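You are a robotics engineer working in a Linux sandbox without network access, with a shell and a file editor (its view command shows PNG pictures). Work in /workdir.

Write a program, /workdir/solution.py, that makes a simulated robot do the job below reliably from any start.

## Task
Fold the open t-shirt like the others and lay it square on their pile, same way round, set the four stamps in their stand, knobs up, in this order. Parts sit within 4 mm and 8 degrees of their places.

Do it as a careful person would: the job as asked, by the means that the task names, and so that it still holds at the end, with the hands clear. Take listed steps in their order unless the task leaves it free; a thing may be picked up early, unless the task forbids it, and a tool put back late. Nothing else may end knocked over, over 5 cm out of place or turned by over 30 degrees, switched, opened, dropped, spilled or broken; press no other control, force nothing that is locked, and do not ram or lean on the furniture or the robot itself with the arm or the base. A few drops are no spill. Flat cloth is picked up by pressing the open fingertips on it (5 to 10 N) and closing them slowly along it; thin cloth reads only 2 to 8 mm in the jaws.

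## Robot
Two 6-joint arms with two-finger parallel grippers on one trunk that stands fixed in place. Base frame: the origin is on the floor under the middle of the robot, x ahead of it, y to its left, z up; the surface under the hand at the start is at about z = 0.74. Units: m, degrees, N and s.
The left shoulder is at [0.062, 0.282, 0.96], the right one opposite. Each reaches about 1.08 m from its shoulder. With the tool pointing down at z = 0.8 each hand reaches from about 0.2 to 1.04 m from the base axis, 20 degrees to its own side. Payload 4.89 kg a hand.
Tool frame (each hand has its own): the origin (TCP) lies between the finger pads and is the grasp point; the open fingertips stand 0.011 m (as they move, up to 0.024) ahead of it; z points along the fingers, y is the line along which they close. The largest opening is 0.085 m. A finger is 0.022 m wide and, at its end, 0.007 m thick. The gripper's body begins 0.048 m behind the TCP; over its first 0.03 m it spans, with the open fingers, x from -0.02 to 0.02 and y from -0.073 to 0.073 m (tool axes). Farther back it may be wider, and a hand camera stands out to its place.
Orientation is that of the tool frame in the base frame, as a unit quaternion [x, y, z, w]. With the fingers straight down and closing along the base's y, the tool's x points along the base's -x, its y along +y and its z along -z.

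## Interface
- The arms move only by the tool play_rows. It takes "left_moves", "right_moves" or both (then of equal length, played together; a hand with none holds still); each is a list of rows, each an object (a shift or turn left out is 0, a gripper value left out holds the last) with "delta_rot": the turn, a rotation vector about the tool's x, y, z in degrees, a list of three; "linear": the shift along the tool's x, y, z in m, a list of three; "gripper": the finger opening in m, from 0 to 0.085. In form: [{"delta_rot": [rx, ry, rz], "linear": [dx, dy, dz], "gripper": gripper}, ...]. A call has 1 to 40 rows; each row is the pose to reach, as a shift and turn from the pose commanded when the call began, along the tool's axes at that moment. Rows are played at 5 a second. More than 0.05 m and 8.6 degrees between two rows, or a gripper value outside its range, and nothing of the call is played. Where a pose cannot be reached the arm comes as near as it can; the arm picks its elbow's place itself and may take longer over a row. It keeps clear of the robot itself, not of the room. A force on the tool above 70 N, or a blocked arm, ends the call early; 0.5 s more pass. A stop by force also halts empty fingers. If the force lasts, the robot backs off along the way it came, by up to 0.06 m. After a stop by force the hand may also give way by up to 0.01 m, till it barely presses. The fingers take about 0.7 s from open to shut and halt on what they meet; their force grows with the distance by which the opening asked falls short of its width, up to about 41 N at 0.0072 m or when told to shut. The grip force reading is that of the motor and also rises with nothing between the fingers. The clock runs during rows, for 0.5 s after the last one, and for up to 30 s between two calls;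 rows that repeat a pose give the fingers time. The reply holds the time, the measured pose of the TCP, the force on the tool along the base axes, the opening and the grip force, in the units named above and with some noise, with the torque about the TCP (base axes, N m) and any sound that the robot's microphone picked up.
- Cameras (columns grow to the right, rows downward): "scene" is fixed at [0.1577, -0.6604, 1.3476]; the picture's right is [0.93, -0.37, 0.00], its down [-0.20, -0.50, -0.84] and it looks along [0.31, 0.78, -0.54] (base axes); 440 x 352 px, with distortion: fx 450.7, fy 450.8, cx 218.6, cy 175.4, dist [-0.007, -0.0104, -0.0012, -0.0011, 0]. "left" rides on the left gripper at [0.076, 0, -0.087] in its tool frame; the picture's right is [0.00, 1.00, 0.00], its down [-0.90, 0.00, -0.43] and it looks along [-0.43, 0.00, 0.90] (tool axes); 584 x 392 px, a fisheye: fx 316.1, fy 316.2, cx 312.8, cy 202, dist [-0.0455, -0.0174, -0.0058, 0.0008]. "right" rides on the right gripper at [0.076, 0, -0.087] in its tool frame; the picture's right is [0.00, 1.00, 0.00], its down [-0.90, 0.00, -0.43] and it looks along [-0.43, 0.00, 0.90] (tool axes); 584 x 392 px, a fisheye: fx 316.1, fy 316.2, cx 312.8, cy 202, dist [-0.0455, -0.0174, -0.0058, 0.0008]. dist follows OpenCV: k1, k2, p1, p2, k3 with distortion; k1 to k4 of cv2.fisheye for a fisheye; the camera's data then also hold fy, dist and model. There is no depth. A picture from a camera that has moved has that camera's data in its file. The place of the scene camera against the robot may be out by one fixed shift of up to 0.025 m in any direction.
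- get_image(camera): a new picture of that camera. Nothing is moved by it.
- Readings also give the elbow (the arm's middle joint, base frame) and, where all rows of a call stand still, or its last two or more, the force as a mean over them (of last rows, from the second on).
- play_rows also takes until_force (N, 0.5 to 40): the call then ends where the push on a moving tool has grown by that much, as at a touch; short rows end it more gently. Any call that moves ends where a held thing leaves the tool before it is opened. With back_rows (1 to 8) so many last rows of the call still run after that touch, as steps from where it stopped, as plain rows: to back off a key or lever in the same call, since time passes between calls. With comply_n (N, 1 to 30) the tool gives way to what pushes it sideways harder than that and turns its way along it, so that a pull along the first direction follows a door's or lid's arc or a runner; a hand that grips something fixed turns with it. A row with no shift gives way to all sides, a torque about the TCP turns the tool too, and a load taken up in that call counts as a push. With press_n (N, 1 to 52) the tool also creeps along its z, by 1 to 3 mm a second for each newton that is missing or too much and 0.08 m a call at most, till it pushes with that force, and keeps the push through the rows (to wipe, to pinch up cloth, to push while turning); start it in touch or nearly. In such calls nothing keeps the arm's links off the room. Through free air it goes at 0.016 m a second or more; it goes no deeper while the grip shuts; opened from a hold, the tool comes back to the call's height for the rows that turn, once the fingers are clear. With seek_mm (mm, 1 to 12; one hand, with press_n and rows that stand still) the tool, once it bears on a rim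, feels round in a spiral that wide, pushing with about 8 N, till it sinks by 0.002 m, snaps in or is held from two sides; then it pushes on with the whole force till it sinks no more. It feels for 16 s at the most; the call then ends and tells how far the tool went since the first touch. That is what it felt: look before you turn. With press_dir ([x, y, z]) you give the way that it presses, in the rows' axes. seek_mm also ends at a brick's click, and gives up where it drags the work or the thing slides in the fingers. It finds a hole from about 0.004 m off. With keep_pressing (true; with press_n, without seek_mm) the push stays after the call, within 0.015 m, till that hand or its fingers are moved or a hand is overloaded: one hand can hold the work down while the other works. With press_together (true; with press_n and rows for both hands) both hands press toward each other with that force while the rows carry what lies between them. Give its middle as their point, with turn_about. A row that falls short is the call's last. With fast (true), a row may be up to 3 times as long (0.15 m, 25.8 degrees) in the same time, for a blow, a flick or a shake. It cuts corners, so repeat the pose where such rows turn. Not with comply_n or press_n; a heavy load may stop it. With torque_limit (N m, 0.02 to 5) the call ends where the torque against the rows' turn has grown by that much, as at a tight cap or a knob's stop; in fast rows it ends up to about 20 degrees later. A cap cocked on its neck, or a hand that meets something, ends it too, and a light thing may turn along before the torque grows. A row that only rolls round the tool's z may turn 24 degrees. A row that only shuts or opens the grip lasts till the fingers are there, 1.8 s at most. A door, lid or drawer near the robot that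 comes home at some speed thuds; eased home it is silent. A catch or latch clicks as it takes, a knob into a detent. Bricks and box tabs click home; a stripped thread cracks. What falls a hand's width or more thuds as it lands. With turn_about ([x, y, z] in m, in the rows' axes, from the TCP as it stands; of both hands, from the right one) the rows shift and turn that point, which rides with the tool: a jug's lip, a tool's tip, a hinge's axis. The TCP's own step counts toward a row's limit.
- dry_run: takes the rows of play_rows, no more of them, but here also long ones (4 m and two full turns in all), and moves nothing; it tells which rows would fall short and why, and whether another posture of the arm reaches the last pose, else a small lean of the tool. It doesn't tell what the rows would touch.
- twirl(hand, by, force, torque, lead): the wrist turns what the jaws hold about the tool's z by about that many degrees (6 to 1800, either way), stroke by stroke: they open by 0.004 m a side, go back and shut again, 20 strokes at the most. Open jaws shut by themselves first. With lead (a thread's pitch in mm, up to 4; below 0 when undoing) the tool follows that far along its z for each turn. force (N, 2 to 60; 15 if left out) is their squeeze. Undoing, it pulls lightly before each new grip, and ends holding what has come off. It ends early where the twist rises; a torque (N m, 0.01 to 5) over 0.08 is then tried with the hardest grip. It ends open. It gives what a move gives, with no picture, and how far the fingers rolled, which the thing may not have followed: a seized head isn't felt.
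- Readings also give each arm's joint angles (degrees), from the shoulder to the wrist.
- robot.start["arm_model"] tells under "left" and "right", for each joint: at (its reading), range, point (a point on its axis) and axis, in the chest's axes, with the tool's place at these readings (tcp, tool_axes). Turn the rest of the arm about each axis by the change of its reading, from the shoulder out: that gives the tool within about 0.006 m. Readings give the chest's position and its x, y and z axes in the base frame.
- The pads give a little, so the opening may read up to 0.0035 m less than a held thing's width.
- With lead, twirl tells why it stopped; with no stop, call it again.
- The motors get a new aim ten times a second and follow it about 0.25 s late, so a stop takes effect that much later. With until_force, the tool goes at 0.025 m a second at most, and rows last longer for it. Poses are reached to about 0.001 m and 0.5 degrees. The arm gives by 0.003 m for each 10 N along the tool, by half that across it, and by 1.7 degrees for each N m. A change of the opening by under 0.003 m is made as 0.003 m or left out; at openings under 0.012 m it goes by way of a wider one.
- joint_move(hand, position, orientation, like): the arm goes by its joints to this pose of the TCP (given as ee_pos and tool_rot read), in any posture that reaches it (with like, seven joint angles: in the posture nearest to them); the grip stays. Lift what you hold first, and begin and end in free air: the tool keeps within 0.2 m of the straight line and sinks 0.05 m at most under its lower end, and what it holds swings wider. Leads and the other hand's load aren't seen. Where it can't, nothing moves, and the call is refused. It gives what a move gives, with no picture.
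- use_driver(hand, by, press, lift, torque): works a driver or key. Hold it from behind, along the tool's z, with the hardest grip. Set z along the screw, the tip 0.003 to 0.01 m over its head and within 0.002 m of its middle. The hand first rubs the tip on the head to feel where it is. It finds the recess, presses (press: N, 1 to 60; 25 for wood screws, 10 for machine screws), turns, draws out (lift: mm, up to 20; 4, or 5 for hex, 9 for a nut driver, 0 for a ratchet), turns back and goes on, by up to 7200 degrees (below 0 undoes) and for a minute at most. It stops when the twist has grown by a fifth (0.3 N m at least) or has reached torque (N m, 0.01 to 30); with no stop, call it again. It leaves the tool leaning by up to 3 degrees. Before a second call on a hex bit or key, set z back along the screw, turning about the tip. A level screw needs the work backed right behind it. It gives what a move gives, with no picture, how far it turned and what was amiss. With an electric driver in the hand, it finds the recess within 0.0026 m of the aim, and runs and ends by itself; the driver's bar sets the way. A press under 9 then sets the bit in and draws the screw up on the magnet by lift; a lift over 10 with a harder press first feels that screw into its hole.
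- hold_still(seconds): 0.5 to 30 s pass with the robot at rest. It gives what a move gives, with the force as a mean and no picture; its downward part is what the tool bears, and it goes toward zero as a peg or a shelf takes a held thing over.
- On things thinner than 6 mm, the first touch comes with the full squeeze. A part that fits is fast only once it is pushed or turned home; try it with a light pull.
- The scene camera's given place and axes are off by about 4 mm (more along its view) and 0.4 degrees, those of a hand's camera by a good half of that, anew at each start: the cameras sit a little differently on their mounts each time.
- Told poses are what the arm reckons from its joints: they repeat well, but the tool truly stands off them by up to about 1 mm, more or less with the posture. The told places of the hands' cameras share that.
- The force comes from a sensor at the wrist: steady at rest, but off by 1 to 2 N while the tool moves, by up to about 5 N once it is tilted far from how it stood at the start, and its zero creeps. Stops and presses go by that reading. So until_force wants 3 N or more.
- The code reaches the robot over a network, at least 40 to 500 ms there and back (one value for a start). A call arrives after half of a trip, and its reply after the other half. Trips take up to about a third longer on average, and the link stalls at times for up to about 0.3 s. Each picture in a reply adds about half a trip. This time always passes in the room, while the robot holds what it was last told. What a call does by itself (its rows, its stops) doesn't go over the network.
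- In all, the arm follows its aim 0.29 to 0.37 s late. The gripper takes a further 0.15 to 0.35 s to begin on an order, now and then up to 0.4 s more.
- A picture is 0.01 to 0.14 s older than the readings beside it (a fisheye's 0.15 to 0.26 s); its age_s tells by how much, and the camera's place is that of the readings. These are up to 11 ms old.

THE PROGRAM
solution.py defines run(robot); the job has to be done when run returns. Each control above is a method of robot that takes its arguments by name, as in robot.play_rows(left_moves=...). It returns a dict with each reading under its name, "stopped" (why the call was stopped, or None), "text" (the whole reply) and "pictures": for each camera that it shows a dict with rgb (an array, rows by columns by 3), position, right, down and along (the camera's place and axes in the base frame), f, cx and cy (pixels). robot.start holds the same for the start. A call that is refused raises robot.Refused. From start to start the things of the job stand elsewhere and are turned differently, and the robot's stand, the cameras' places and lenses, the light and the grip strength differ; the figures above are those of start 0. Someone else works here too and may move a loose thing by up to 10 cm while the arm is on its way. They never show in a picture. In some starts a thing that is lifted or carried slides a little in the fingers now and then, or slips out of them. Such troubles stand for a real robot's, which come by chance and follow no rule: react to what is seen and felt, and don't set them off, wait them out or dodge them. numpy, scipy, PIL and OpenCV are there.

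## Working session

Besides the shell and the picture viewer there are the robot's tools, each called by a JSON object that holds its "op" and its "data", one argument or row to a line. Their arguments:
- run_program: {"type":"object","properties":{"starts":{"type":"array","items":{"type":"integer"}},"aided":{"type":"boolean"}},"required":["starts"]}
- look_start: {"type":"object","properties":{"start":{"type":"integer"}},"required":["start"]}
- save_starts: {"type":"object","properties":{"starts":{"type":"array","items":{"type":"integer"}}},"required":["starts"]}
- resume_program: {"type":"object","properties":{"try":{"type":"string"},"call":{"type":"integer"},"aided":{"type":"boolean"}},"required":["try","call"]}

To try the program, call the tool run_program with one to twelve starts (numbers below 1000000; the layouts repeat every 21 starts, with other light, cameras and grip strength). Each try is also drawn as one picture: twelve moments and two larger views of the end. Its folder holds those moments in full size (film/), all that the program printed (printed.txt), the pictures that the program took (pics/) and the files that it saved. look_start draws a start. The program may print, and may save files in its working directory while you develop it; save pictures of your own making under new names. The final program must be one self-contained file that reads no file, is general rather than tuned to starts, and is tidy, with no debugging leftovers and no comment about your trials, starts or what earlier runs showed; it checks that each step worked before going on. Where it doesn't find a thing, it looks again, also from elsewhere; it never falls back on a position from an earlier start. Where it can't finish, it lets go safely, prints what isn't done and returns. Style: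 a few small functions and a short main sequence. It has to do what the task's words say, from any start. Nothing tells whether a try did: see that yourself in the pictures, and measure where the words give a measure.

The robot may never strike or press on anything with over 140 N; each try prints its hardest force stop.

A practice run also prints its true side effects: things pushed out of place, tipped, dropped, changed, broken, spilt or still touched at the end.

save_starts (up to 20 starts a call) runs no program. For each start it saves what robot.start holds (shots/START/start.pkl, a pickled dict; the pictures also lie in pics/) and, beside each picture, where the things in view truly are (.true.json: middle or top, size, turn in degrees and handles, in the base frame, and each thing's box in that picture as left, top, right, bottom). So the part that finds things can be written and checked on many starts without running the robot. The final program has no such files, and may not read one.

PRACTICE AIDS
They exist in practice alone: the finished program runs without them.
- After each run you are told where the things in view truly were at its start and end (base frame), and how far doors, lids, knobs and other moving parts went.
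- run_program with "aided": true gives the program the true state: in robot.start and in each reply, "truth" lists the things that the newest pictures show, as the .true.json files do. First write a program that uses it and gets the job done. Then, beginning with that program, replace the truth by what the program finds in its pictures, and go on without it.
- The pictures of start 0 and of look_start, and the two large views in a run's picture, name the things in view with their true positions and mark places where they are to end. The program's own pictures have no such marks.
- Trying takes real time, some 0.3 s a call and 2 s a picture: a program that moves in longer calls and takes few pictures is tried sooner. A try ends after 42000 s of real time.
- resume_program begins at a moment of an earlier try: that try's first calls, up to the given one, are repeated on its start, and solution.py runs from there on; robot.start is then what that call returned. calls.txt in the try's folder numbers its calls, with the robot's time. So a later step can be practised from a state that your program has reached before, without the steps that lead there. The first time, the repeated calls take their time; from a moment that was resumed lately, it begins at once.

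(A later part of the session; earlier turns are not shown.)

{"op": "run_program", "data": {
  "starts": [213,214,215,216,217,218,219,229,230,228,221,223]
}}

```text
start 213: the program ran to its end; ended at 357 s after 315 calls; force stops 0; side effects: none; picture: runs/057_start213/film.png
truly, at the start (base frame, m): blue t-shirt middle [0.744, 0.25, 0.742], its own corners (two of the hem, then the upper outer ends) [[0.966, 0.428, 0.742], [0.984, 0.096, 0.742], [0.642, -0.008, 0.743], [0.616, 0.496, 0.743]], the middle of its top edge [0.541, 0.239, 0.742], 100% lying open; round stamp middle [0.789, 0.005, 0.763], turned -69.0 degrees; round stamp middle [0.901, -0.16, 0.763], turned -62.0 degrees; round stamp middle [0.863, 0.042, 0.763], turned -89.0 degrees; round stamp middle [0.83, -0.077, 0.763], turned 30.0 degrees; stamp stand middle [0.685, -0.15, 0.749], turned 90.0 degrees; napkin middle [0.37, 0.26, 0.741], its own corners [[0.206, 0.127, 0.741], [0.502, 0.097, 0.742], [0.528, 0.392, 0.741], [0.242, 0.422, 0.741]], 99% lying open; kit case middle [0.395, -0.11, 0.757], turned -90.0 degrees; hexagonal resist block middle [0.5, 0.545, 0.758], turned -73.0 degrees; blue indigo pot middle [0.425, 0.545, 0.766], turned -90.0 degrees
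truly, at the end (base frame, m): blue t-shirt middle [0.801, 0.692, 0.793], its own corners (two of the hem, then the upper outer ends) [[0.856, 0.656, 0.792], [0.847, 0.722, 0.788], [0.792, 0.638, 0.792], [0.756, 0.695, 0.782]], the middle of its top edge [0.684, 0.659, 0.783], 29% lying open; round stamp middle [0.684, -0.122, 0.769], turned -73.0 degrees; round stamp middle [0.685, -0.178, 0.769], turned -58.0 degrees; round stamp middle [0.684, -0.067, 0.769], turned -89.0 degrees; round stamp middle [0.684, -0.234, 0.769], turned 22.0 degrees; blue indigo pot middle [0.425, 0.545, 0.766], turned -90.0 degrees; hexagonal resist block middle [0.5, 0.545, 0.758], turned -73.0 degrees; red madder pot middle [0.387, 0.625, 0.766], turned -90.0 degrees; square resist block middle [0.462, 0.625, 0.758], turned -73.0 degrees; napkin middle [0.37, 0.26, 0.741], its own corners [[0.206, 0.127, 0.741], [0.502, 0.097, 0.742], [0.528, 0.392, 0.741], [0.242, 0.422, 0.741]], 99% lying open

start 214: the program ran to its end; ended at 508 s after 340 calls; force stops 0; side effects: none; picture: runs/057_start214/film.png
truly, at the start (base frame, m): blue t-shirt middle [0.744, 0.1, 0.742], its own corners (two of the hem, then the upper outer ends) [[0.966, 0.278, 0.742], [0.984, -0.054, 0.742], [0.642, -0.158, 0.743], [0.616, 0.346, 0.743]], the middle of its top edge [0.541, 0.089, 0.742], 100% lying open; round stamp middle [0.825, -0.194, 0.763], turned -135.0 degrees; round stamp middle [0.903, -0.417, 0.763], turned 20.0 degrees; round stamp middle [0.921, -0.295, 0.763], turned 89.0 degrees; round stamp middle [0.758, -0.325, 0.763], turned 95.0 degrees; napkin middle [0.37, 0.11, 0.741], its own corners [[0.206, -0.023, 0.741], [0.502, -0.053, 0.742], [0.528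, 0.242, 0.741], [0.242, 0.272, 0.741]], 99% lying open; stamp stand middle [0.685, -0.3, 0.749], turned 90.0 degrees; hexagonal resist block middle [0.5, 0.395, 0.758], turned -73.0 degrees; blue indigo pot middle [0.425, 0.395, 0.766], turned -90.0 degrees; kit case middle [0.395, -0.26, 0.757], turned -90.0 degrees
truly, at the end (base frame, m): blue t-shirt middle [0.774, 0.494, 0.794], its own corners (two of the hem, then the upper outer ends) [[0.812, 0.46, 0.792], [0.828, 0.515, 0.79], [0.754, 0.452, 0.787], [0.741, 0.533, 0.782]], the middle of its top edge [0.661, 0.448, 0.776], 27% lying open; round stamp middle [0.685, -0.273, 0.769], turned -133.0 degrees; round stamp middle [0.685, -0.216, 0.769], turned 39.0 degrees; round stamp middle [0.684, -0.384, 0.769], turned 84.0 degrees; round stamp middle [0.685, -0.329, 0.769], turned 92.0 degrees; red madder pot middle [0.387, 0.475, 0.766], turned -90.0 degrees; square resist block middle [0.462, 0.475, 0.758], turned -73.0 degrees; blue indigo pot middle [0.425, 0.395, 0.766], turned -90.0 degrees; hexagonal resist block middle [0.5, 0.395, 0.758], turned -73.0 degrees; triangular resist block middle [0.356, 0.397, 0.758], turned -73.0 degrees; kit case middle [0.395, -0.26, 0.757], turned -90.0 degrees; folded blue t-shirt middle [0.771, 0.498, 0.771], turned 106.0 degrees; folded blue t-shirt middle [0.772, 0.49, 0.75], turned 104.0 degrees

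start 215: the program ran to its end; ended at 393 s after 339 calls; force stops 0; side effects: none; picture: runs/057_start215/film.png
truly, at the start (base frame, m): blue t-shirt middle [0.744, 0.2, 0.742], its own corners (two of the hem, then the upper outer ends) [[0.966, 0.378, 0.742], [0.984, 0.046, 0.742], [0.642, -0.058, 0.743], [0.616, 0.446, 0.743]], the middle of its top edge [0.541, 0.189, 0.742], 100% lying open; round stamp middle [0.837, -0.062, 0.763], turned 48.0 degrees; round stamp middle [0.89, -0.214, 0.763], turned 178.0 degrees; round stamp middle [0.901, -0.299, 0.763], turned -14.0 degrees; round stamp middle [0.958, -0.092, 0.763], turned -167.0 degrees; napkin middle [0.37, 0.21, 0.741], its own corners [[0.206, 0.077, 0.741], [0.502, 0.047, 0.742], [0.528, 0.342, 0.741], [0.242, 0.372, 0.741]], 99% lying open; stamp stand middle [0.685, -0.2, 0.749], turned 90.0 degrees; hexagonal resist block middle [0.5, 0.495, 0.758], turned -73.0 degrees; blue indigo pot middle [0.425, 0.495, 0.766], turned -90.0 degrees; kit case middle [0.395, -0.16, 0.757], turned -90.0 degrees; triangular resist block middle [0.356, 0.497, 0.758], turned -73.0 degrees; square resist block middle [0.462, 0.575, 0.758], turned -73.0 degrees; yellow weld pot middle [0.275, 0.495, 0.766], turned -90.0 degrees
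truly, at the end (base frame, m): blue t-shirt middle [0.787, 0.596, 0.794], its own corners (two of the hem, then the upper outer ends) [[0.822, 0.534, 0.793], [0.832, 0.609, 0.791], [0.746, 0.558, 0.79], [0.745, 0.626, 0.782]], the middle of its top edge [0.674, 0.618, 0.783], 26% lying open; round stamp middle [0.685, -0.228, 0.769], turned 42.0 degrees; round stamp middle [0.685, -0.285, 0.769], turned 177.0 degrees; round stamp middle [0.687, -0.117, 0.769], turned 3.0 degrees; round stamp middle [0.686, -0.173, 0.769], turned -167.0 degrees; blue indigo pot middle [0.425, 0.495, 0.766], turned -90.0 degrees; red madder pot middle [0.387, 0.575, 0.766], turned -90.0 degrees; square resist block middle [0.462, 0.575, 0.758], turned -73.0 degrees; hexagonal resist block middle [0.5, 0.495, 0.758], turned -73.0 degrees; triangular resist block middle [0.356, 0.497, 0.758], turned -73.0 degrees; folded blue t-shirt middle [0.773, 0.59, 0.771], turned 75.0 degrees; folded blue t-shirt middle [0.775, 0.587, 0.75], turned 72.0 degrees

start 216: the program ran to its end; ended at 360 s after 308 calls; force stops 0; side effects: none; picture: runs/057_start216/film.png
truly, at the start (base frame, m): blue t-shirt middle [0.744, 0.1, 0.742], its own corners (two of the hem, then the upper outer ends) [[0.966, 0.278, 0.742], [0.984, -0.054, 0.742], [0.642, -0.158, 0.743], [0.616, 0.346, 0.743]], the middle of its top edge [0.541, 0.089, 0.742], 100% lying open; round stamp middle [0.941, -0.304, 0.763], turned -176.0 degrees; round stamp middle [0.824, -0.414, 0.763], turned 106.0 degrees; round stamp middle [0.765, -0.201, 0.763], turned 160.0 degrees; round stamp middle [0.82, -0.318, 0.763], turned -175.0 degrees; stamp stand middle [0.685, -0.3, 0.749], turned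 90.0 degrees; kit case middle [0.395, -0.26, 0.757], turned -90.0 degrees; napkin middle [0.37, 0.11, 0.741], its own corners [[0.206, -0.023, 0.741], [0.502, -0.053, 0.742], [0.528, 0.242, 0.741], [0.242, 0.272, 0.741]], 99% lying open
truly, at the end (base frame, m): blue t-shirt middle [0.813, 0.511, 0.794], its own corners (two of the hem, then the upper outer ends) [[0.859, 0.481, 0.794], [0.865, 0.537, 0.789], [0.808, 0.467, 0.791], [0.77, 0.556, 0.782]], the middle of its top edge [0.702, 0.453, 0.783], 27% lying open; round stamp middle [0.685, -0.384, 0.769], turned -180.0 degrees; round stamp middle [0.685, -0.271, 0.769], turned 119.0 degrees; round stamp middle [0.686, -0.216, 0.769], turned 162.0 degrees; round stamp middle [0.685, -0.328, 0.769], turned -174.0 degrees; red madder pot middle [0.387, 0.475, 0.766], turned -90.0 degrees; square resist block middle [0.462, 0.475, 0.758], turned -73.0 degrees; blue indigo pot middle [0.425, 0.395, 0.766], turned -90.0 degrees; hexagonal resist block middle [0.5, 0.395, 0.758], turned -73.0 degrees; kit case middle [0.395, -0.26, 0.757], turned -90.0 degrees

start 217: the program ran to its end; ended at 380 s after 324 calls; force stops 0; side effects: none; picture: runs/057_start217/film.png
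truly, at the start (base frame, m): blue t-shirt middle [0.744, 0.2, 0.742], its own corners (two of the hem, then the upper outer ends) [[0.966, 0.378, 0.742], [0.984, 0.046, 0.742], [0.642, -0.058, 0.743], [0.616, 0.446, 0.743]], the middle of its top edge [0.541, 0.189, 0.742], 100% lying open; round stamp middle [0.879, 0.003, 0.763], turned 155.0 degrees; round stamp middle [0.867, -0.178, 0.763], turned 124.0 degrees; round stamp middle [0.769, -0.037, 0.763], turned 165.0 degrees; round stamp middle [0.911, -0.27, 0.763], turned 143.0 degrees; stamp stand middle [0.685, -0.2, 0.749], turned 90.0 degrees; napkin middle [0.37, 0.21, 0.741], its own corners [[0.206, 0.077, 0.741], [0.502, 0.047, 0.742], [0.528, 0.342, 0.741], [0.242, 0.372, 0.741]], 99% lying open; kit case middle [0.395, -0.16, 0.757], turned -90.0 degrees; hexagonal resist block middle [0.5, 0.495, 0.758], turned -73.0 degrees; blue indigo pot middle [0.425, 0.495, 0.766], turned -90.0 degrees
truly, at the end (base frame, m): blue t-shirt middle [0.816, 0.597, 0.794], its own corners (two of the hem, then the upper outer ends) [[0.88, 0.571, 0.791], [0.857, 0.637, 0.791], [0.814, 0.544, 0.796], [0.766, 0.594, 0.782]], the middle of its top edge [0.707, 0.548, 0.783], 27% lying open; round stamp middle [0.684, -0.172, 0.769], turned 149.0 degrees; round stamp middle [0.686, -0.284, 0.769], turned 120.0 degrees; round stamp middle [0.685, -0.228, 0.769], turned 153.0 degrees; round stamp middle [0.685, -0.116, 0.769], turned 158.0 degrees; blue indigo pot middle [0.425, 0.495, 0.766], turned -90.0 degrees; square resist block middle [0.462, 0.575, 0.758], turned -73.0 degrees; hexagonal resist block middle [0.5, 0.495, 0.758], turned -73.0 degrees

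start 218: the program ran to its end; ended at 350 s after 298 calls; force stops 0; side effects: none; picture: runs/057_start218/film.png
truly, at the start (base frame, m): blue t-shirt middle [0.506, -0.25, 0.742], its own corners (two of the hem, then the upper outer ends) [[0.283, -0.428, 0.742], [0.266, -0.096, 0.742], [0.608, 0.008, 0.743], [0.634, -0.496, 0.743]], the middle of its top edge [0.709, -0.239, 0.742], 100% lying open; round stamp middle [0.372, 0.023, 0.763], turned 159.0 degrees; round stamp middle [0.34, 0.112, 0.763], turned -35.0 degrees; round stamp middle [0.453, 0.128, 0.763], turned 5.0 degrees; round stamp middle [0.429, 0.231, 0.763], turned -81.0 degrees; napkin middle [0.88, -0.26, 0.741], its own corners [[1.044, -0.128, 0.741], [0.748, -0.097, 0.742], [0.722, -0.392, 0.741], [1.008, -0.422, 0.741]], 99% lying open; hexagonal resist block middle [0.75, -0.545, 0.758], turned 107.0 degrees; blue indigo pot middle [0.825, -0.545, 0.766], turned 90.0 degrees; stamp stand middle [0.565, 0.15, 0.749], turned -90.0 degrees; kit case middle [0.855, 0.11, 0.757], turned 90.0 degrees; triangular resist block middle [0.893, -0.547, 0.758], turned 107.0 degrees; square resist block middle [0.788, -0.625, 0.758], turned 107.0 degrees; red madder pot middle [0.863, -0.625, 0.766], turned 90.0 degrees; yellow weld pot middle [0.975, -0.545, 0.766], turned 90.0 degrees
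truly, at the end (base frame, m): blue t-shirt middle [0.428, -0.621, 0.794], its own corners (two of the hem, then the upper outer ends) [[0.389, -0.585, 0.791], [0.388, -0.641, 0.791], [0.445, -0.569, 0.791], [0.471, -0.619, 0.782]], the middle of its top edge [0.546, -0.606, 0.786], 26% lying open; round stamp middle [0.565, 0.065, 0.769], turned 176.0 degrees; round stamp middle [0.565, 0.177, 0.769], turned -14.0 degrees; round stamp middle [0.565, 0.122, 0.769], turned 11.0 degrees; round stamp middle [0.565, 0.233, 0.769], turned -75.0 degrees; folded blue t-shirt middle [0.437, -0.609, 0.771], turned -80.0 degrees; folded blue t-shirt middle [0.437, -0.6, 0.75], turned -83.0 degrees; hexagonal resist block middle [0.75, -0.545, 0.758], turned 107.0 degrees

start 219: the program ran to its end; ended at 379 s after 311 calls; force stops 0; side effects: none; picture: runs/057_start219/film.png
truly, at the start (base frame, m): blue t-shirt middle [0.744, 0.25, 0.742], its own corners (two of the hem, then the upper outer ends) [[0.966, 0.428, 0.742], [0.984, 0.096, 0.742], [0.642, -0.008, 0.743], [0.616, 0.496, 0.743]], the middle of its top edge [0.541, 0.239, 0.742], 100% lying open; round stamp middle [0.874, 0.031, 0.763], turned -140.0 degrees; round stamp middle [0.849, -0.147, 0.763], turned 6.0 degrees; round stamp middle [0.84, -0.058, 0.763], turned 106.0 degrees; round stamp middle [0.955, -0.162, 0.763], turned -105.0 degrees; kit case middle [0.395, -0.11, 0.757], turned -90.0 degrees; stamp stand middle [0.685, -0.15, 0.749], turned 90.0 degrees; napkin middle [0.37, 0.26, 0.741], its own corners [[0.206, 0.127, 0.741], [0.502, 0.097, 0.742], [0.528, 0.392, 0.741], [0.242, 0.422, 0.741]], 99% lying open; hexagonal resist block middle [0.5, 0.545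, 0.758], turned -73.0 degrees
truly, at the end (base frame, m): blue t-shirt middle [0.79, 0.661, 0.794], its own corners (two of the hem, then the upper outer ends) [[0.833, 0.625, 0.791], [0.835, 0.687, 0.79], [0.773, 0.618, 0.794], [0.752, 0.699, 0.782]], the middle of its top edge [0.67, 0.634, 0.783], 26% lying open; round stamp middle [0.684, -0.122, 0.769], turned -144.0 degrees; round stamp middle [0.685, -0.234, 0.769], turned 3.0 degrees; round stamp middle [0.685, -0.179, 0.769], turned 102.0 degrees; round stamp middle [0.684, -0.067, 0.769], turned -91.0 degrees; blue indigo pot middle [0.425, 0.545, 0.766], turned -90.0 degrees; hexagonal resist block middle [0.5, 0.545, 0.758], turned -73.0 degrees; red madder pot middle [0.387, 0.625, 0.766], turned -90.0 degrees; square resist block middle [0.462, 0.625, 0.758], turned -73.0 degrees; triangular resist block middle [0.356, 0.547, 0.758], turned -73.0 degrees; napkin middle [0.37, 0.26, 0.741], its own corners [[0.206, 0.127, 0.741], [0.502, 0.097, 0.742], [0.528, 0.392, 0.741], [0.242, 0.422, 0.741]], 99% lying open; folded blue t-shirt middle [0.776, 0.655, 0.771], turned 98.0 degrees

start 229: the program ran to its end; ended at 428 s after 381 calls; force stops 0; side effects: none; picture: runs/057_start229/film.png
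truly, at the start (base frame, m): blue t-shirt middle [0.744, 0.25, 0.742], its own corners (two of the hem, then the upper outer ends) [[0.966, 0.428, 0.742], [0.984, 0.096, 0.742], [0.642, -0.008, 0.743], [0.616, 0.496, 0.743]], the middle of its top edge [0.541, 0.239, 0.742], 100% lying open; round stamp middle [0.796, 0.05, 0.763], turned -78.0 degrees; round stamp middle [0.791, -0.028, 0.763], turned -12.0 degrees; round stamp middle [0.933, -0.142, 0.763], turned -70.0 degrees; round stamp middle [0.774, -0.209, 0.763], turned -104.0 degrees; stamp stand middle [0.685, -0.15, 0.749], turned 90.0 degrees; napkin middle [0.37, 0.26, 0.741], its own corners [[0.206, 0.127, 0.741], [0.502, 0.097, 0.742], [0.528, 0.392, 0.741], [0.242, 0.422, 0.741]], 99% lying open; kit case middle [0.395, -0.11, 0.757], turned -90.0 degrees; hexagonal resist block middle [0.5, 0.545, 0.758], turned -73.0 degrees
truly, at the end (base frame, m): blue t-shirt middle [0.768, 0.668, 0.794], its own corners (two of the hem, then the upper outer ends) [[0.798, 0.606, 0.792], [0.814, 0.685, 0.793], [0.748, 0.659, 0.787], [0.748, 0.73, 0.782]], the middle of its top edge [0.647, 0.696, 0.783], 27% lying open; round stamp middle [0.685, -0.067, 0.769], turned -81.0 degrees; round stamp middle [0.685, -0.178, 0.769], turned -19.0 degrees; round stamp middle [0.685, -0.234, 0.769], turned -71.0 degrees; round stamp middle [0.684, -0.122, 0.769], turned -94.0 degrees; blue indigo pot middle [0.425, 0.545, 0.766], turned -90.0 degrees; hexagonal resist block middle [0.5, 0.545, 0.758], turned -73.0 degrees; red madder pot middle [0.387, 0.625, 0.766], turned -90.0 degrees; square resist block middle [0.462, 0.625, 0.758], turned -73.0 degrees; triangular resist block middle [0.356, 0.547, 0.758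], turned -73.0 degrees; purple logwood pot middle [0.312, 0.625, 0.766], turned -90.0 degrees; napkin middle [0.37, 0.26, 0.741], its own corners [[0.206, 0.127, 0.741], [0.502, 0.097, 0.742], [0.528, 0.392, 0.741], [0.242, 0.422, 0.741]], 99% lying open; folded blue t-shirt middle [0.761, 0.676, 0.771], turned 70.0 degrees

start 230: the program ran to its end; ended at 289 s after 259 calls; force stops 0; side effects: none; picture: runs/057_start230/film.png
truly, at the start (base frame, m): blue t-shirt middle [0.744, 0.2, 0.742], its own corners (two of the hem, then the upper outer ends) [[0.966, 0.378, 0.742], [0.984, 0.046, 0.742], [0.642, -0.058, 0.743], [0.616, 0.446, 0.743]], the middle of its top edge [0.541, 0.189, 0.742], 100% lying open; round stamp middle [0.79, -0.004, 0.763], turned 1.0 degrees; round stamp middle [0.815, -0.089, 0.763], turned -142.0 degrees; round stamp middle [0.795, -0.313, 0.763], turned 162.0 degrees; round stamp middle [0.892, -0.203, 0.763], turned 25.0 degrees; stamp stand middle [0.685, -0.2, 0.749], turned 90.0 degrees; kit case middle [0.395, -0.16, 0.757], turned -90.0 degrees; napkin middle [0.37, 0.21, 0.741], its own corners [[0.206, 0.077, 0.741], [0.502, 0.047, 0.742], [0.528, 0.342, 0.741], [0.242, 0.372, 0.741]], 99% lying open; hexagonal resist block middle [0.5, 0.495, 0.758], turned -73.0 degrees; blue indigo pot middle [0.425, 0.495, 0.766], turned -90.0 degrees
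truly, at the end (base frame, m): blue t-shirt middle [0.751, 0.517, 0.781], its own corners (two of the hem, then the upper outer ends) [[0.78, 0.43, 0.757], [0.794, 0.59, 0.786], [0.751, 0.541, 0.782], [0.72, 0.335, 0.756]], the middle of its top edge [0.65, 0.522, 0.776], 33% lying open; round stamp middle [0.688, -0.119, 0.769], turned -2.0 degrees; round stamp middle [0.686, -0.23, 0.769], turned -149.0 degrees; round stamp middle [0.686, -0.175, 0.769], turned 175.0 degrees; round stamp middle [0.685, -0.287, 0.769], turned 25.0 degrees; blue indigo pot middle [0.425, 0.495, 0.766], turned -90.0 degrees; red madder pot middle [0.387, 0.575, 0.766], turned -90.0 degrees; square resist block middle [0.462, 0.575, 0.758], turned -73.0 degrees; hexagonal resist block middle [0.5, 0.495, 0.758], turned -73.0 degrees; triangular resist block middle [0.356, 0.497, 0.758], turned -73.0 degrees; purple logwood pot middle [0.312, 0.575, 0.766], turned -90.0 degrees; yellow weld pot middle [0.275, 0.495, 0.766], turned -90.0 degrees; folded blue t-shirt middle [0.746, 0.618, 0.771], turned 94.0 degrees
Not done: folding the t-shirt on to its pile; a sleeve hangs off the pile.

start 228: the program ran to its end; ended at 386 s after 462 calls; force stops 0; side effects: none; picture: runs/057_start228/film.png
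truly, at the start (base frame, m): blue t-shirt middle [0.806, -0.25, 0.742], its own corners (two of the hem, then the upper outer ends) [[0.583, -0.428, 0.742], [0.566, -0.096, 0.742], [0.908, 0.008, 0.743], [0.934, -0.496, 0.743]], the middle of its top edge [1.009, -0.239, 0.742], 100% lying open; round stamp middle [0.771, 0.147, 0.763], turned -76.0 degrees; round stamp middle [0.657, 0.232, 0.763], turned -23.0 degrees; round stamp middle [0.722, 0.048, 0.763], turned -4.0 degrees; round stamp middle [0.6, 0.093, 0.763], turned -89.0 degrees; stamp stand middle [0.865, 0.15, 0.749], turned -90.0 degrees
truly, at the end (base frame, m): blue t-shirt middle [0.826, -0.651, 0.794], its own corners (two of the hem, then the upper outer ends) [[0.769, -0.626, 0.792], [0.797, -0.7, 0.79], [0.827, -0.604, 0.795], [0.87, -0.684, 0.782]], the middle of its top edge [0.928, -0.587, 0.783], 26% lying open; round stamp middle [0.866, 0.122, 0.769], turned -75.0 degrees; round stamp middle [0.865, 0.178, 0.769], turned -22.0 degrees; round stamp middle [0.866, 0.066, 0.769], turned 1.0 degrees; round stamp middle [0.865, 0.234, 0.769], turned -71.0 degrees

start 221: the program ran to its end; ended at 349 s after 313 calls; force stops 0; side effects: none; picture: runs/057_start221/film.png
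truly, at the start (base frame, m): blue t-shirt middle [0.506, -0.25, 0.742], its own corners (two of the hem, then the upper outer ends) [[0.283, -0.428, 0.742], [0.266, -0.096, 0.742], [0.608, 0.008, 0.743], [0.634, -0.496, 0.743]], the middle of its top edge [0.709, -0.239, 0.742], 100% lying open; round stamp middle [0.33, 0.267, 0.763], turned 78.0 degrees; round stamp middle [0.392, 0.081, 0.763], turned 101.0 degrees; round stamp middle [0.371, 0.16, 0.763], turned -15.0 degrees; round stamp middle [0.44, 0.239, 0.763], turned -103.0 degrees; stamp stand middle [0.565, 0.15, 0.749], turned -90.0 degrees; napkin middle [0.88, -0.26, 0.741], its own corners [[1.044, -0.128, 0.741], [0.748, -0.097, 0.742], [0.722, -0.392, 0.741], [1.008, -0.422, 0.741]], 99% lying open; kit case middle [0.855, 0.11, 0.757], turned 90.0 degrees
truly, at the end (base frame, m): blue t-shirt middle [0.509, -0.631, 0.793], its own corners (two of the hem, then the upper outer ends) [[0.482, -0.571, 0.791], [0.458, -0.627, 0.789], [0.551, -0.592, 0.795], [0.515, -0.677, 0.782]], the middle of its top edge [0.624, -0.672, 0.783], 27% lying open; round stamp middle [0.565, 0.122, 0.769], turned 77.0 degrees; round stamp middle [0.564, 0.065, 0.769], turned 124.0 degrees; round stamp middle [0.565, 0.177, 0.769], turned -1.0 degrees; round stamp middle [0.565, 0.233, 0.769], turned -98.0 degrees; folded blue t-shirt middle [0.524, -0.636, 0.771], turned -109.0 degrees; folded blue t-shirt middle [0.522, -0.631, 0.75], turned -111.0 degrees; hexagonal resist block middle [0.75, -0.545, 0.758], turned 107.0 degrees

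start 223: the program ran to its end; ended at 344 s after 301 calls; force stops 0; side effects: none; picture: runs/057_start223/film.png
truly, at the start (base frame, m): blue t-shirt middle [0.744, 0.15, 0.742], its own corners (two of the hem, then the upper outer ends) [[0.966, 0.328, 0.742], [0.984, -0.004, 0.742], [0.642, -0.108, 0.743], [0.616, 0.396, 0.743]], the middle of its top edge [0.541, 0.139, 0.742], 100% lying open; round stamp middle [0.939, -0.249, 0.763], turned 4.0 degrees; round stamp middle [0.769, -0.235, 0.763], turned -69.0 degrees; round stamp middle [0.865, -0.181, 0.763], turned -38.0 degrees; round stamp middle [0.864, -0.294, 0.763], turned -116.0 degrees; stamp stand middle [0.685, -0.25, 0.749], turned 90.0 degrees; napkin middle [0.37, 0.16, 0.741], its own corners [[0.206, 0.027, 0.741], [0.502, -0.003, 0.742], [0.528, 0.292, 0.741], [0.242, 0.322, 0.741]], 99% lying open; hexagonal resist block middle [0.5, 0.445, 0.758], turned -73.0 degrees; blue indigo pot middle [0.425, 0.445, 0.766], turned -90.0 degrees; kit case middle [0.395, -0.21, 0.757], turned -90.0 degrees; triangular resist block middle [0.356, 0.447, 0.758], turned -73.0 degrees
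truly, at the end (base frame, m): blue t-shirt middle [0.724, 0.598, 0.793], its own corners (two of the hem, then the upper outer ends) [[0.779, 0.551, 0.791], [0.773, 0.604, 0.79], [0.713, 0.55, 0.787], [0.686, 0.647, 0.783]], the middle of its top edge [0.604, 0.566, 0.783], 27% lying open; round stamp middle [0.685, -0.279, 0.769], turned 6.0 degrees; round stamp middle [0.685, -0.223, 0.769], turned -65.0 degrees; round stamp middle [0.685, -0.336, 0.769], turned -47.0 degrees; round stamp middle [0.685, -0.167, 0.769], turned -102.0 degrees; red madder pot middle [0.387, 0.525, 0.766], turned -90.0 degrees; square resist block middle [0.462, 0.525, 0.758], turned -73.0 degrees; blue indigo pot middle [0.425, 0.445, 0.766], turned -90.0 degrees; purple logwood pot middle [0.312, 0.525, 0.766], turned -90.0 degrees; hexagonal resist block middle [0.5, 0.445, 0.758], turned -73.0 degrees; triangular resist block middle [0.356, 0.447, 0.758], turned -73.0 degrees; folded blue t-shirt middle [0.707, 0.592, 0.771], turned 105.0 degrees; folded blue t-shirt middle [0.708, 0.583, 0.75], turned 102.0 degrees; kit case middle [0.395, -0.21, 0.757], turned -90.0 degrees
```

```bash
cd /workdir; python3 dev/fv.py 057 213 214 215 216 217 218; cp out/m.png out/b1.png; python3 dev/fv.py 057 219 229 228 221 223; cp out/m.png out/b2.png; cat dev/seq.py; sed -n 60,135p runs/057_start230/calls.txt | awk '{printf "%s:%s:%s ",$1,$2,substr($4,1,4)}'
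```

```text
213 looks 3 u -109..122 v -102..88 print v -13 turn +1.1
214 looks 4 u -102..122 v -85..93 
215 looks 3 u -112..111 v -99..84 print v -8 turn +2.7
216 looks 3 u -112..120 v -94..87 print v -4 turn -0.3
217 looks 3 u -108..124 v -99..86 print v -13 turn +2.8
218 looks 3 u -114..113 v -101..85 
219 looks 3 u -111..120 v -86..90 
229 looks 4 u -111..118 v -85..95 
228 looks 1 u -106..115 v -99..91 print v +4 turn +1.8
221 looks 3 u -111..113 v -94..85 
223 looks 3 u -114..121 v -92..97 print v +5 turn -1.5
# seq.py batch starts : one letter per picture. S shirt area, P pile, o stand overview, . close look, ? elsewhere
import sys,glob,json,os,numpy as np
P=json.load(open('/workdir/dev/piles.json'))
for s in sys.argv[2:]:
    d=f'/workdir/runs/{sys.argv[1]}_start{s}'; x,y,_=P[str(int(s)%21)]
    T={int(l.split()[0]):float(l.split()[1]) for l in open(d+'/calls.txt')}
    C=sorted((int(os.path.basename(f).split('_')[0]),json.load(open(f))['position']) for f in glob.glob(d+'/pics/*.json') if '000_' not in f)
    near=[i for i,c in enumerate(C) if np.hypot(c[1][0]-x,c[1][1]-y)<.13]; out=''
    last=None
    for i,(n,p) in enumerate(C):
        if i<=near[-1]: out+='P' if i in near else 'S'
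        elif p[2]<1.0: out+='.'
        else: out+='o' if last is None or np.hypot(p[0]-last[0],p[1]-last[1])<.05 or i<near[-1]+3 else '?'; last=p if out[-1]=='o' else last
    print(s,out,'shirt done at',T.get(C[near[-1]][0]),'end',max(T.values()))
60:73.0:play 61:73.1:dry_ 62:76.2:play 63:77.9:play 64:77.9:dry_ 65:80.6:play 66:81.5:play 67:81.6:get_ 68:81.7:dry_ 69:84.6:play 70:85.5:play 71:85.5:get_ 72:85.8:dry_ 73:87.3:play 74:88.2:play 75:88.2:get_ 76:88.3:dry_ 77:90.4:play 78:91.3:play 79:95.5:play 80:95.8:dry_ 81:99.2:play 82:100.1:play 83:100.2:get_ 84:100.3:dry_ 85:103.0:play 86:104.1:play 87:106.0:play 88:108.7:play 89:108.8:dry_ 90:108.8:dry_ 91:108.8:dry_ 92:108.9:dry_ 93:111.3:play 94:111.3:dry_ 95:111.4:dry_ 96:111.4:dry_ 97:111.5:dry_ 98:111.5:dry_ 99:111.6:dry_ 100:113.8:play 101:114.8:play 102:117.6:play 103:119.7:play 104:119.7:dry_ 105:122.4:play 106:123.3:play 107:123.4:get_ 108:127.1:play 109:127.2:dry_ 110:130.5:play 111:131.4:play 112:131.4:get_ 113:131.6:dry_ 114:134.7:play 115:135.6:play 116:135.7:get_ 117:135.8:dry_ 118:140.5:play 119:141.3:play 120:141.4:get_ 121:141.5:dry_ 122:144.6:play 123:145.5:play 124:145.5:get_ 125:145.8:dry_ 126:145.9:dry_ 127:148.6:play 128:149.4:play 129:149.5:get_ 130:149.6:dry_ 131:151.9:play 132:152.8:play 133:155.1:play 134:156.9:play 135:158.4:play 
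```

View /workdir/runs/057_start230/film.png

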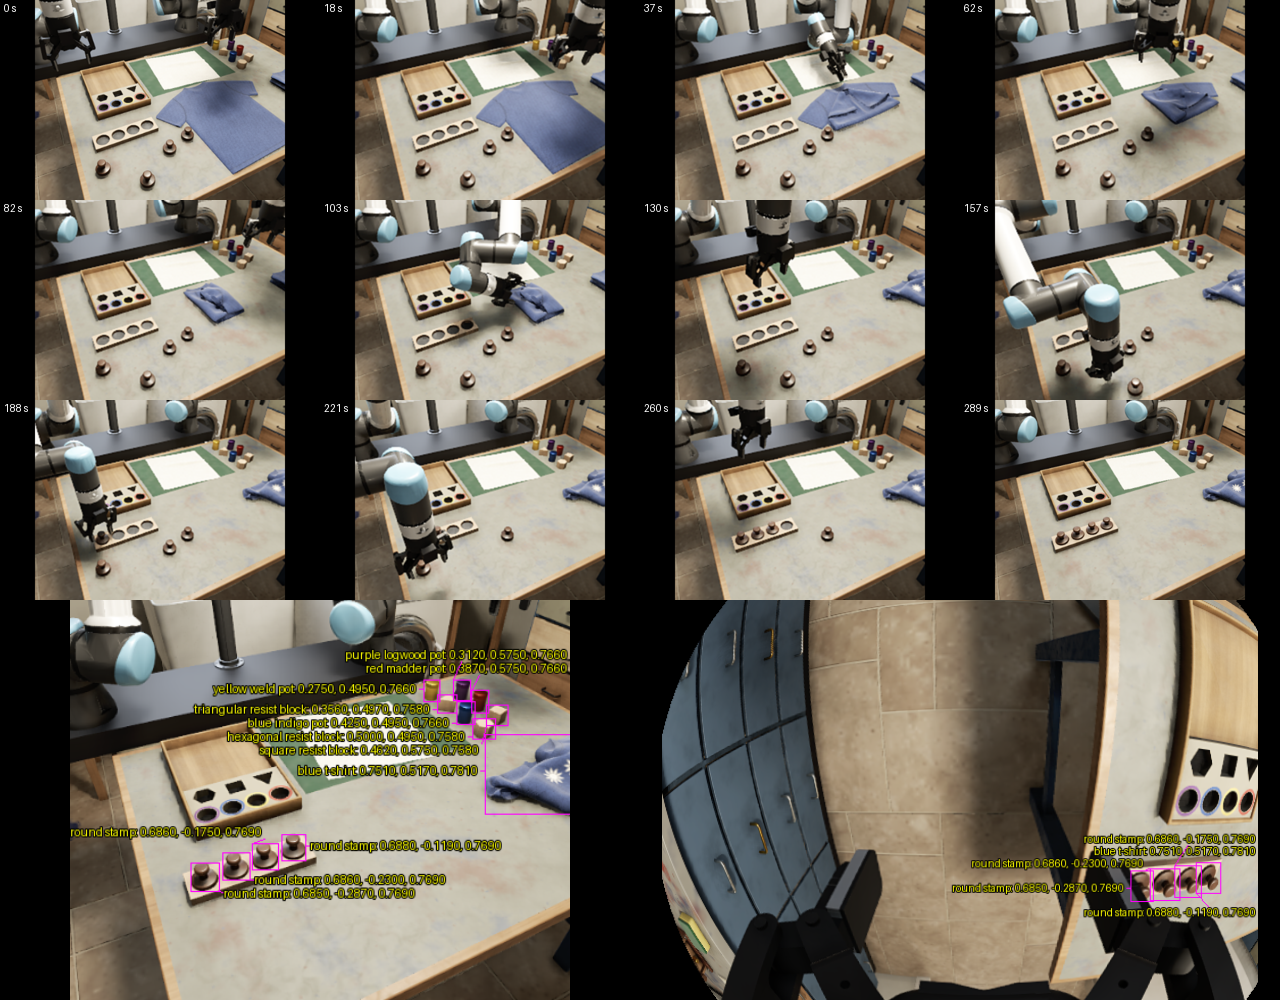

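```bash
cd /workdir; python3 - <<'E'
import glob,cv2,numpy as np,os
d='runs/057_start230'
C=sorted((int(os.path.basename(f).split('_')[0]),f) for f in glob.glob(d+'/pics/*.png') if '000_' not in f)
G=[l.split()[0] for l in open(d+'/calls.txt') if 'get_image' in l]
ims=[]
for i in range(4,14):
    im=cv2.imread(C[i][1])[:300,100:520].copy(); cv2.putText(im,'c'+G[i],(5,18),0,.6,(0,0,255),2); ims.append(im)
cv2.imwrite('out/m.png',np.vstack([np.hstack(ims[:5]),np.hstack(ims[5:10])]))
E
```

```text
(no output)
```

View /workdir/out/m.png

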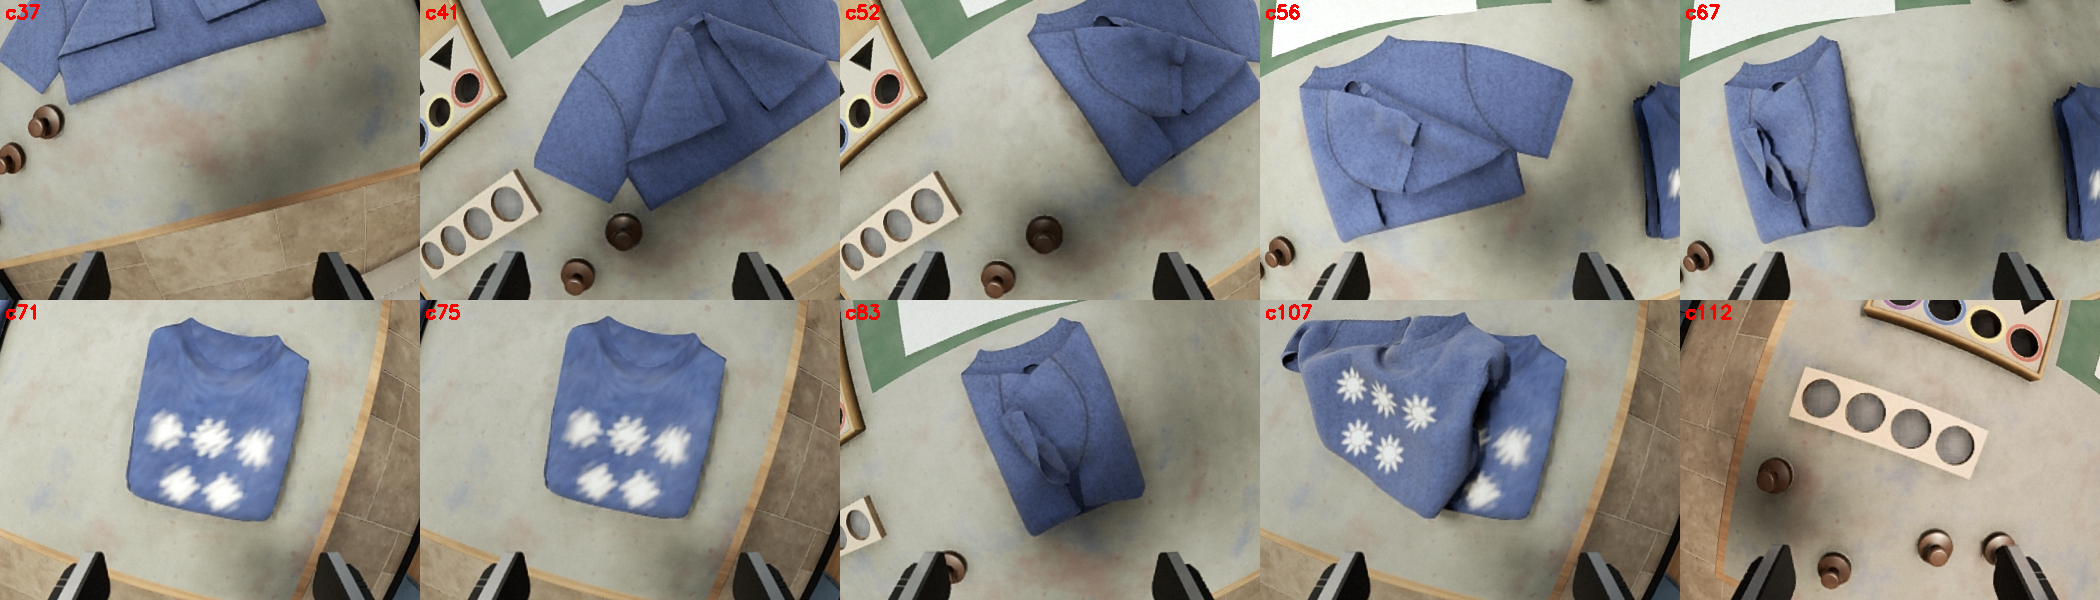

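View /workdir/out/b1.png

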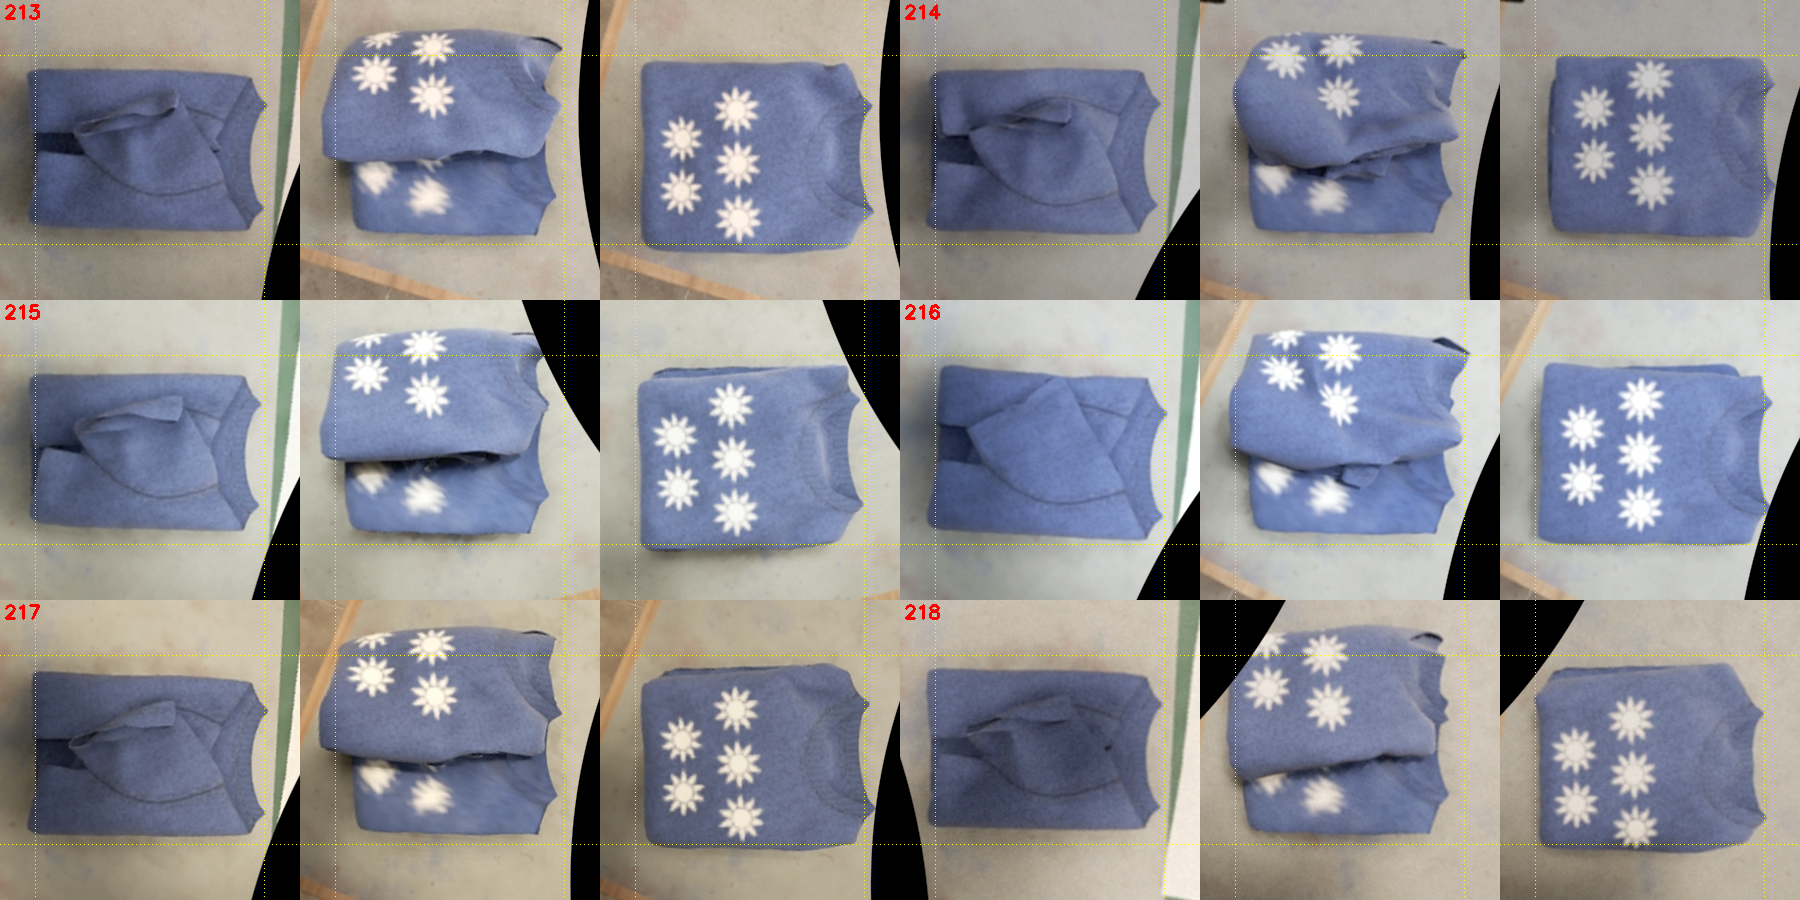

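View /workdir/out/b2.png

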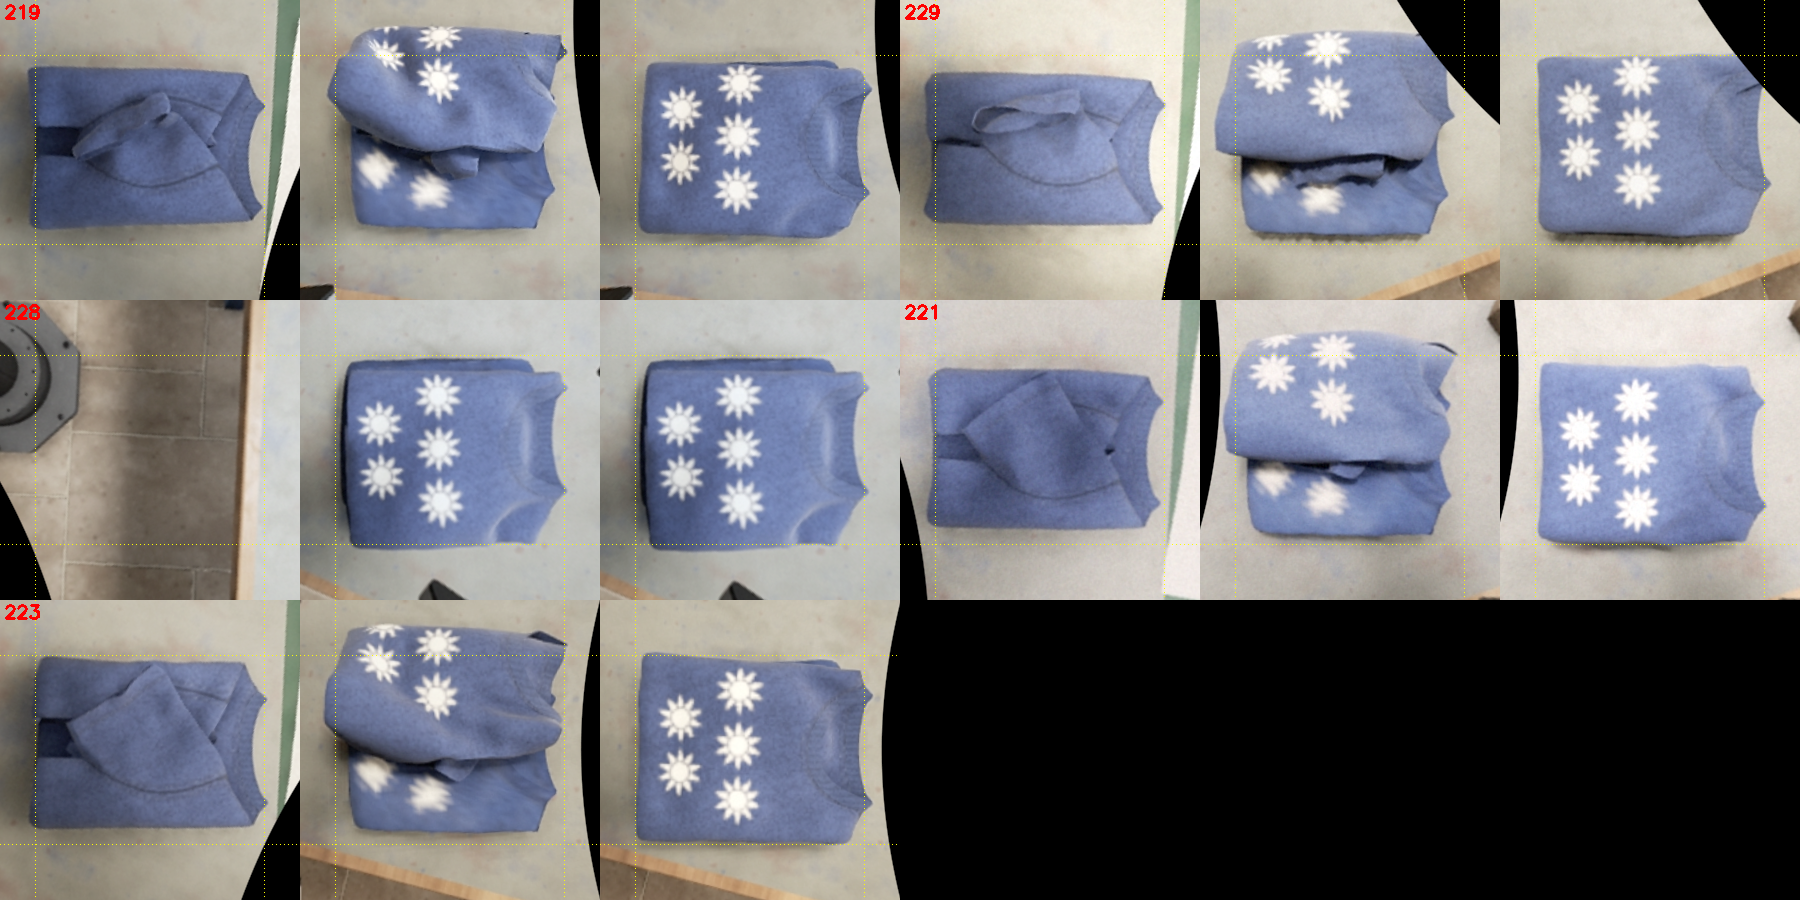

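```bash
cd /workdir; ls -d runs/045* | sed 's/.*start//' | tr '\n' ' '; python3 dev/fv.py 045 $(ls -d runs/045* | sed 's/.*start//'); for d in runs/045*; do echo $d $(cat $d/printed.txt | tr '\n' ' ' | cut -c1-200); done; tail -25 runs/045_start19/solution.py
```

```text
0 14 16 18 19 2 5 6 0 looks 3 u -111..114 v -98..84 print v -4 turn +3.1
14 looks 3 u -115..115 v -97..93 print v -11 turn +4.8
16 looks 3 u -110..115 v -91..94 print v +3 turn +0.5
18 looks 3 u -107..117 v -105..89 print v -3 turn +2.1
19 looks 3 u -124..111 v -98..95 print v +7 turn +8.2
2 looks 3 u -112..121 v -91..93 
5 looks 3 u -114..116 v -92..86 print v +8 turn +3.4
6 looks 3 u -103..120 v -99..86 print v -9 turn +1.4
runs/045_start0 bite 0.008 0.078 bite 0.0084 0.082 draw -1.0 -0.112 0.035 draw 1.0 -0.094 0.08
runs/045_start14 bite 0.0073 0.08 bite 0.0084 0.078 draw -1.0 -0.118 0.029 draw 1.0 -0.09 0.086
runs/045_start16 bite 0.0083 0.082 bite 0.0088 0.082 draw -1.0 -0.118 0.029 draw 1.0 -0.088 0.086
runs/045_start18 bite 0.0087 0.086 bite 0.0103 0.098 draw -1.0 -0.108 0.039 draw 1.0 -0.1 0.084
runs/045_start19 bite 0.0094 0.078 bite 0.0097 0.086 draw -1.0 -0.114 0.033 draw 1.0 -0.092 0.08
runs/045_start2 bite 0.0076 0.082 bite 0.0076 0.09 draw -1.0 -0.116 0.031 draw 1.0 -0.092 0.084
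runs/045_start5 bite 0.0084 0.082 bite 0.0087 0.086 draw -1.0 -0.112 0.035 draw 1.0 -0.09 0.08
runs/045_start6 bite 0.0105 0.08 bite 0.0109 0.09 draw -1.0 -0.104 0.043 draw 1.0 -0.098 0.084
            return
        stamp, stance = next_stamp(hand, stand, holes[seated], bias)
        try:
            if stance == 'upright':
                cleared.append(stamp.origin)
                seated[seated.argmin()] = seat_stamp(hand, stamp.origin, holes[seated.argmin()], bias)
            else:
                stand_up(hand, stand, stamp, stance, roomiest(cleared or [stamp.origin], stand))
        except Trouble:
            set_down(hand)
    raise Trouble('the stand is not full')


# ---------------------------------------------------------------- the job

def run(robot):
    hands = [Hand(robot, 'left'), Hand(robot, 'right')]
    for job, step in (('folding the t-shirt on to its pile', fold_shirt),
                      ('moving the hands clear', park_all)):
        try:
            step(hands)
        except (Trouble, robot.Refused) as trouble:
            print(f'Not done: {job}; {trouble}.')
            for hand in hands:
                set_down(hand)
```

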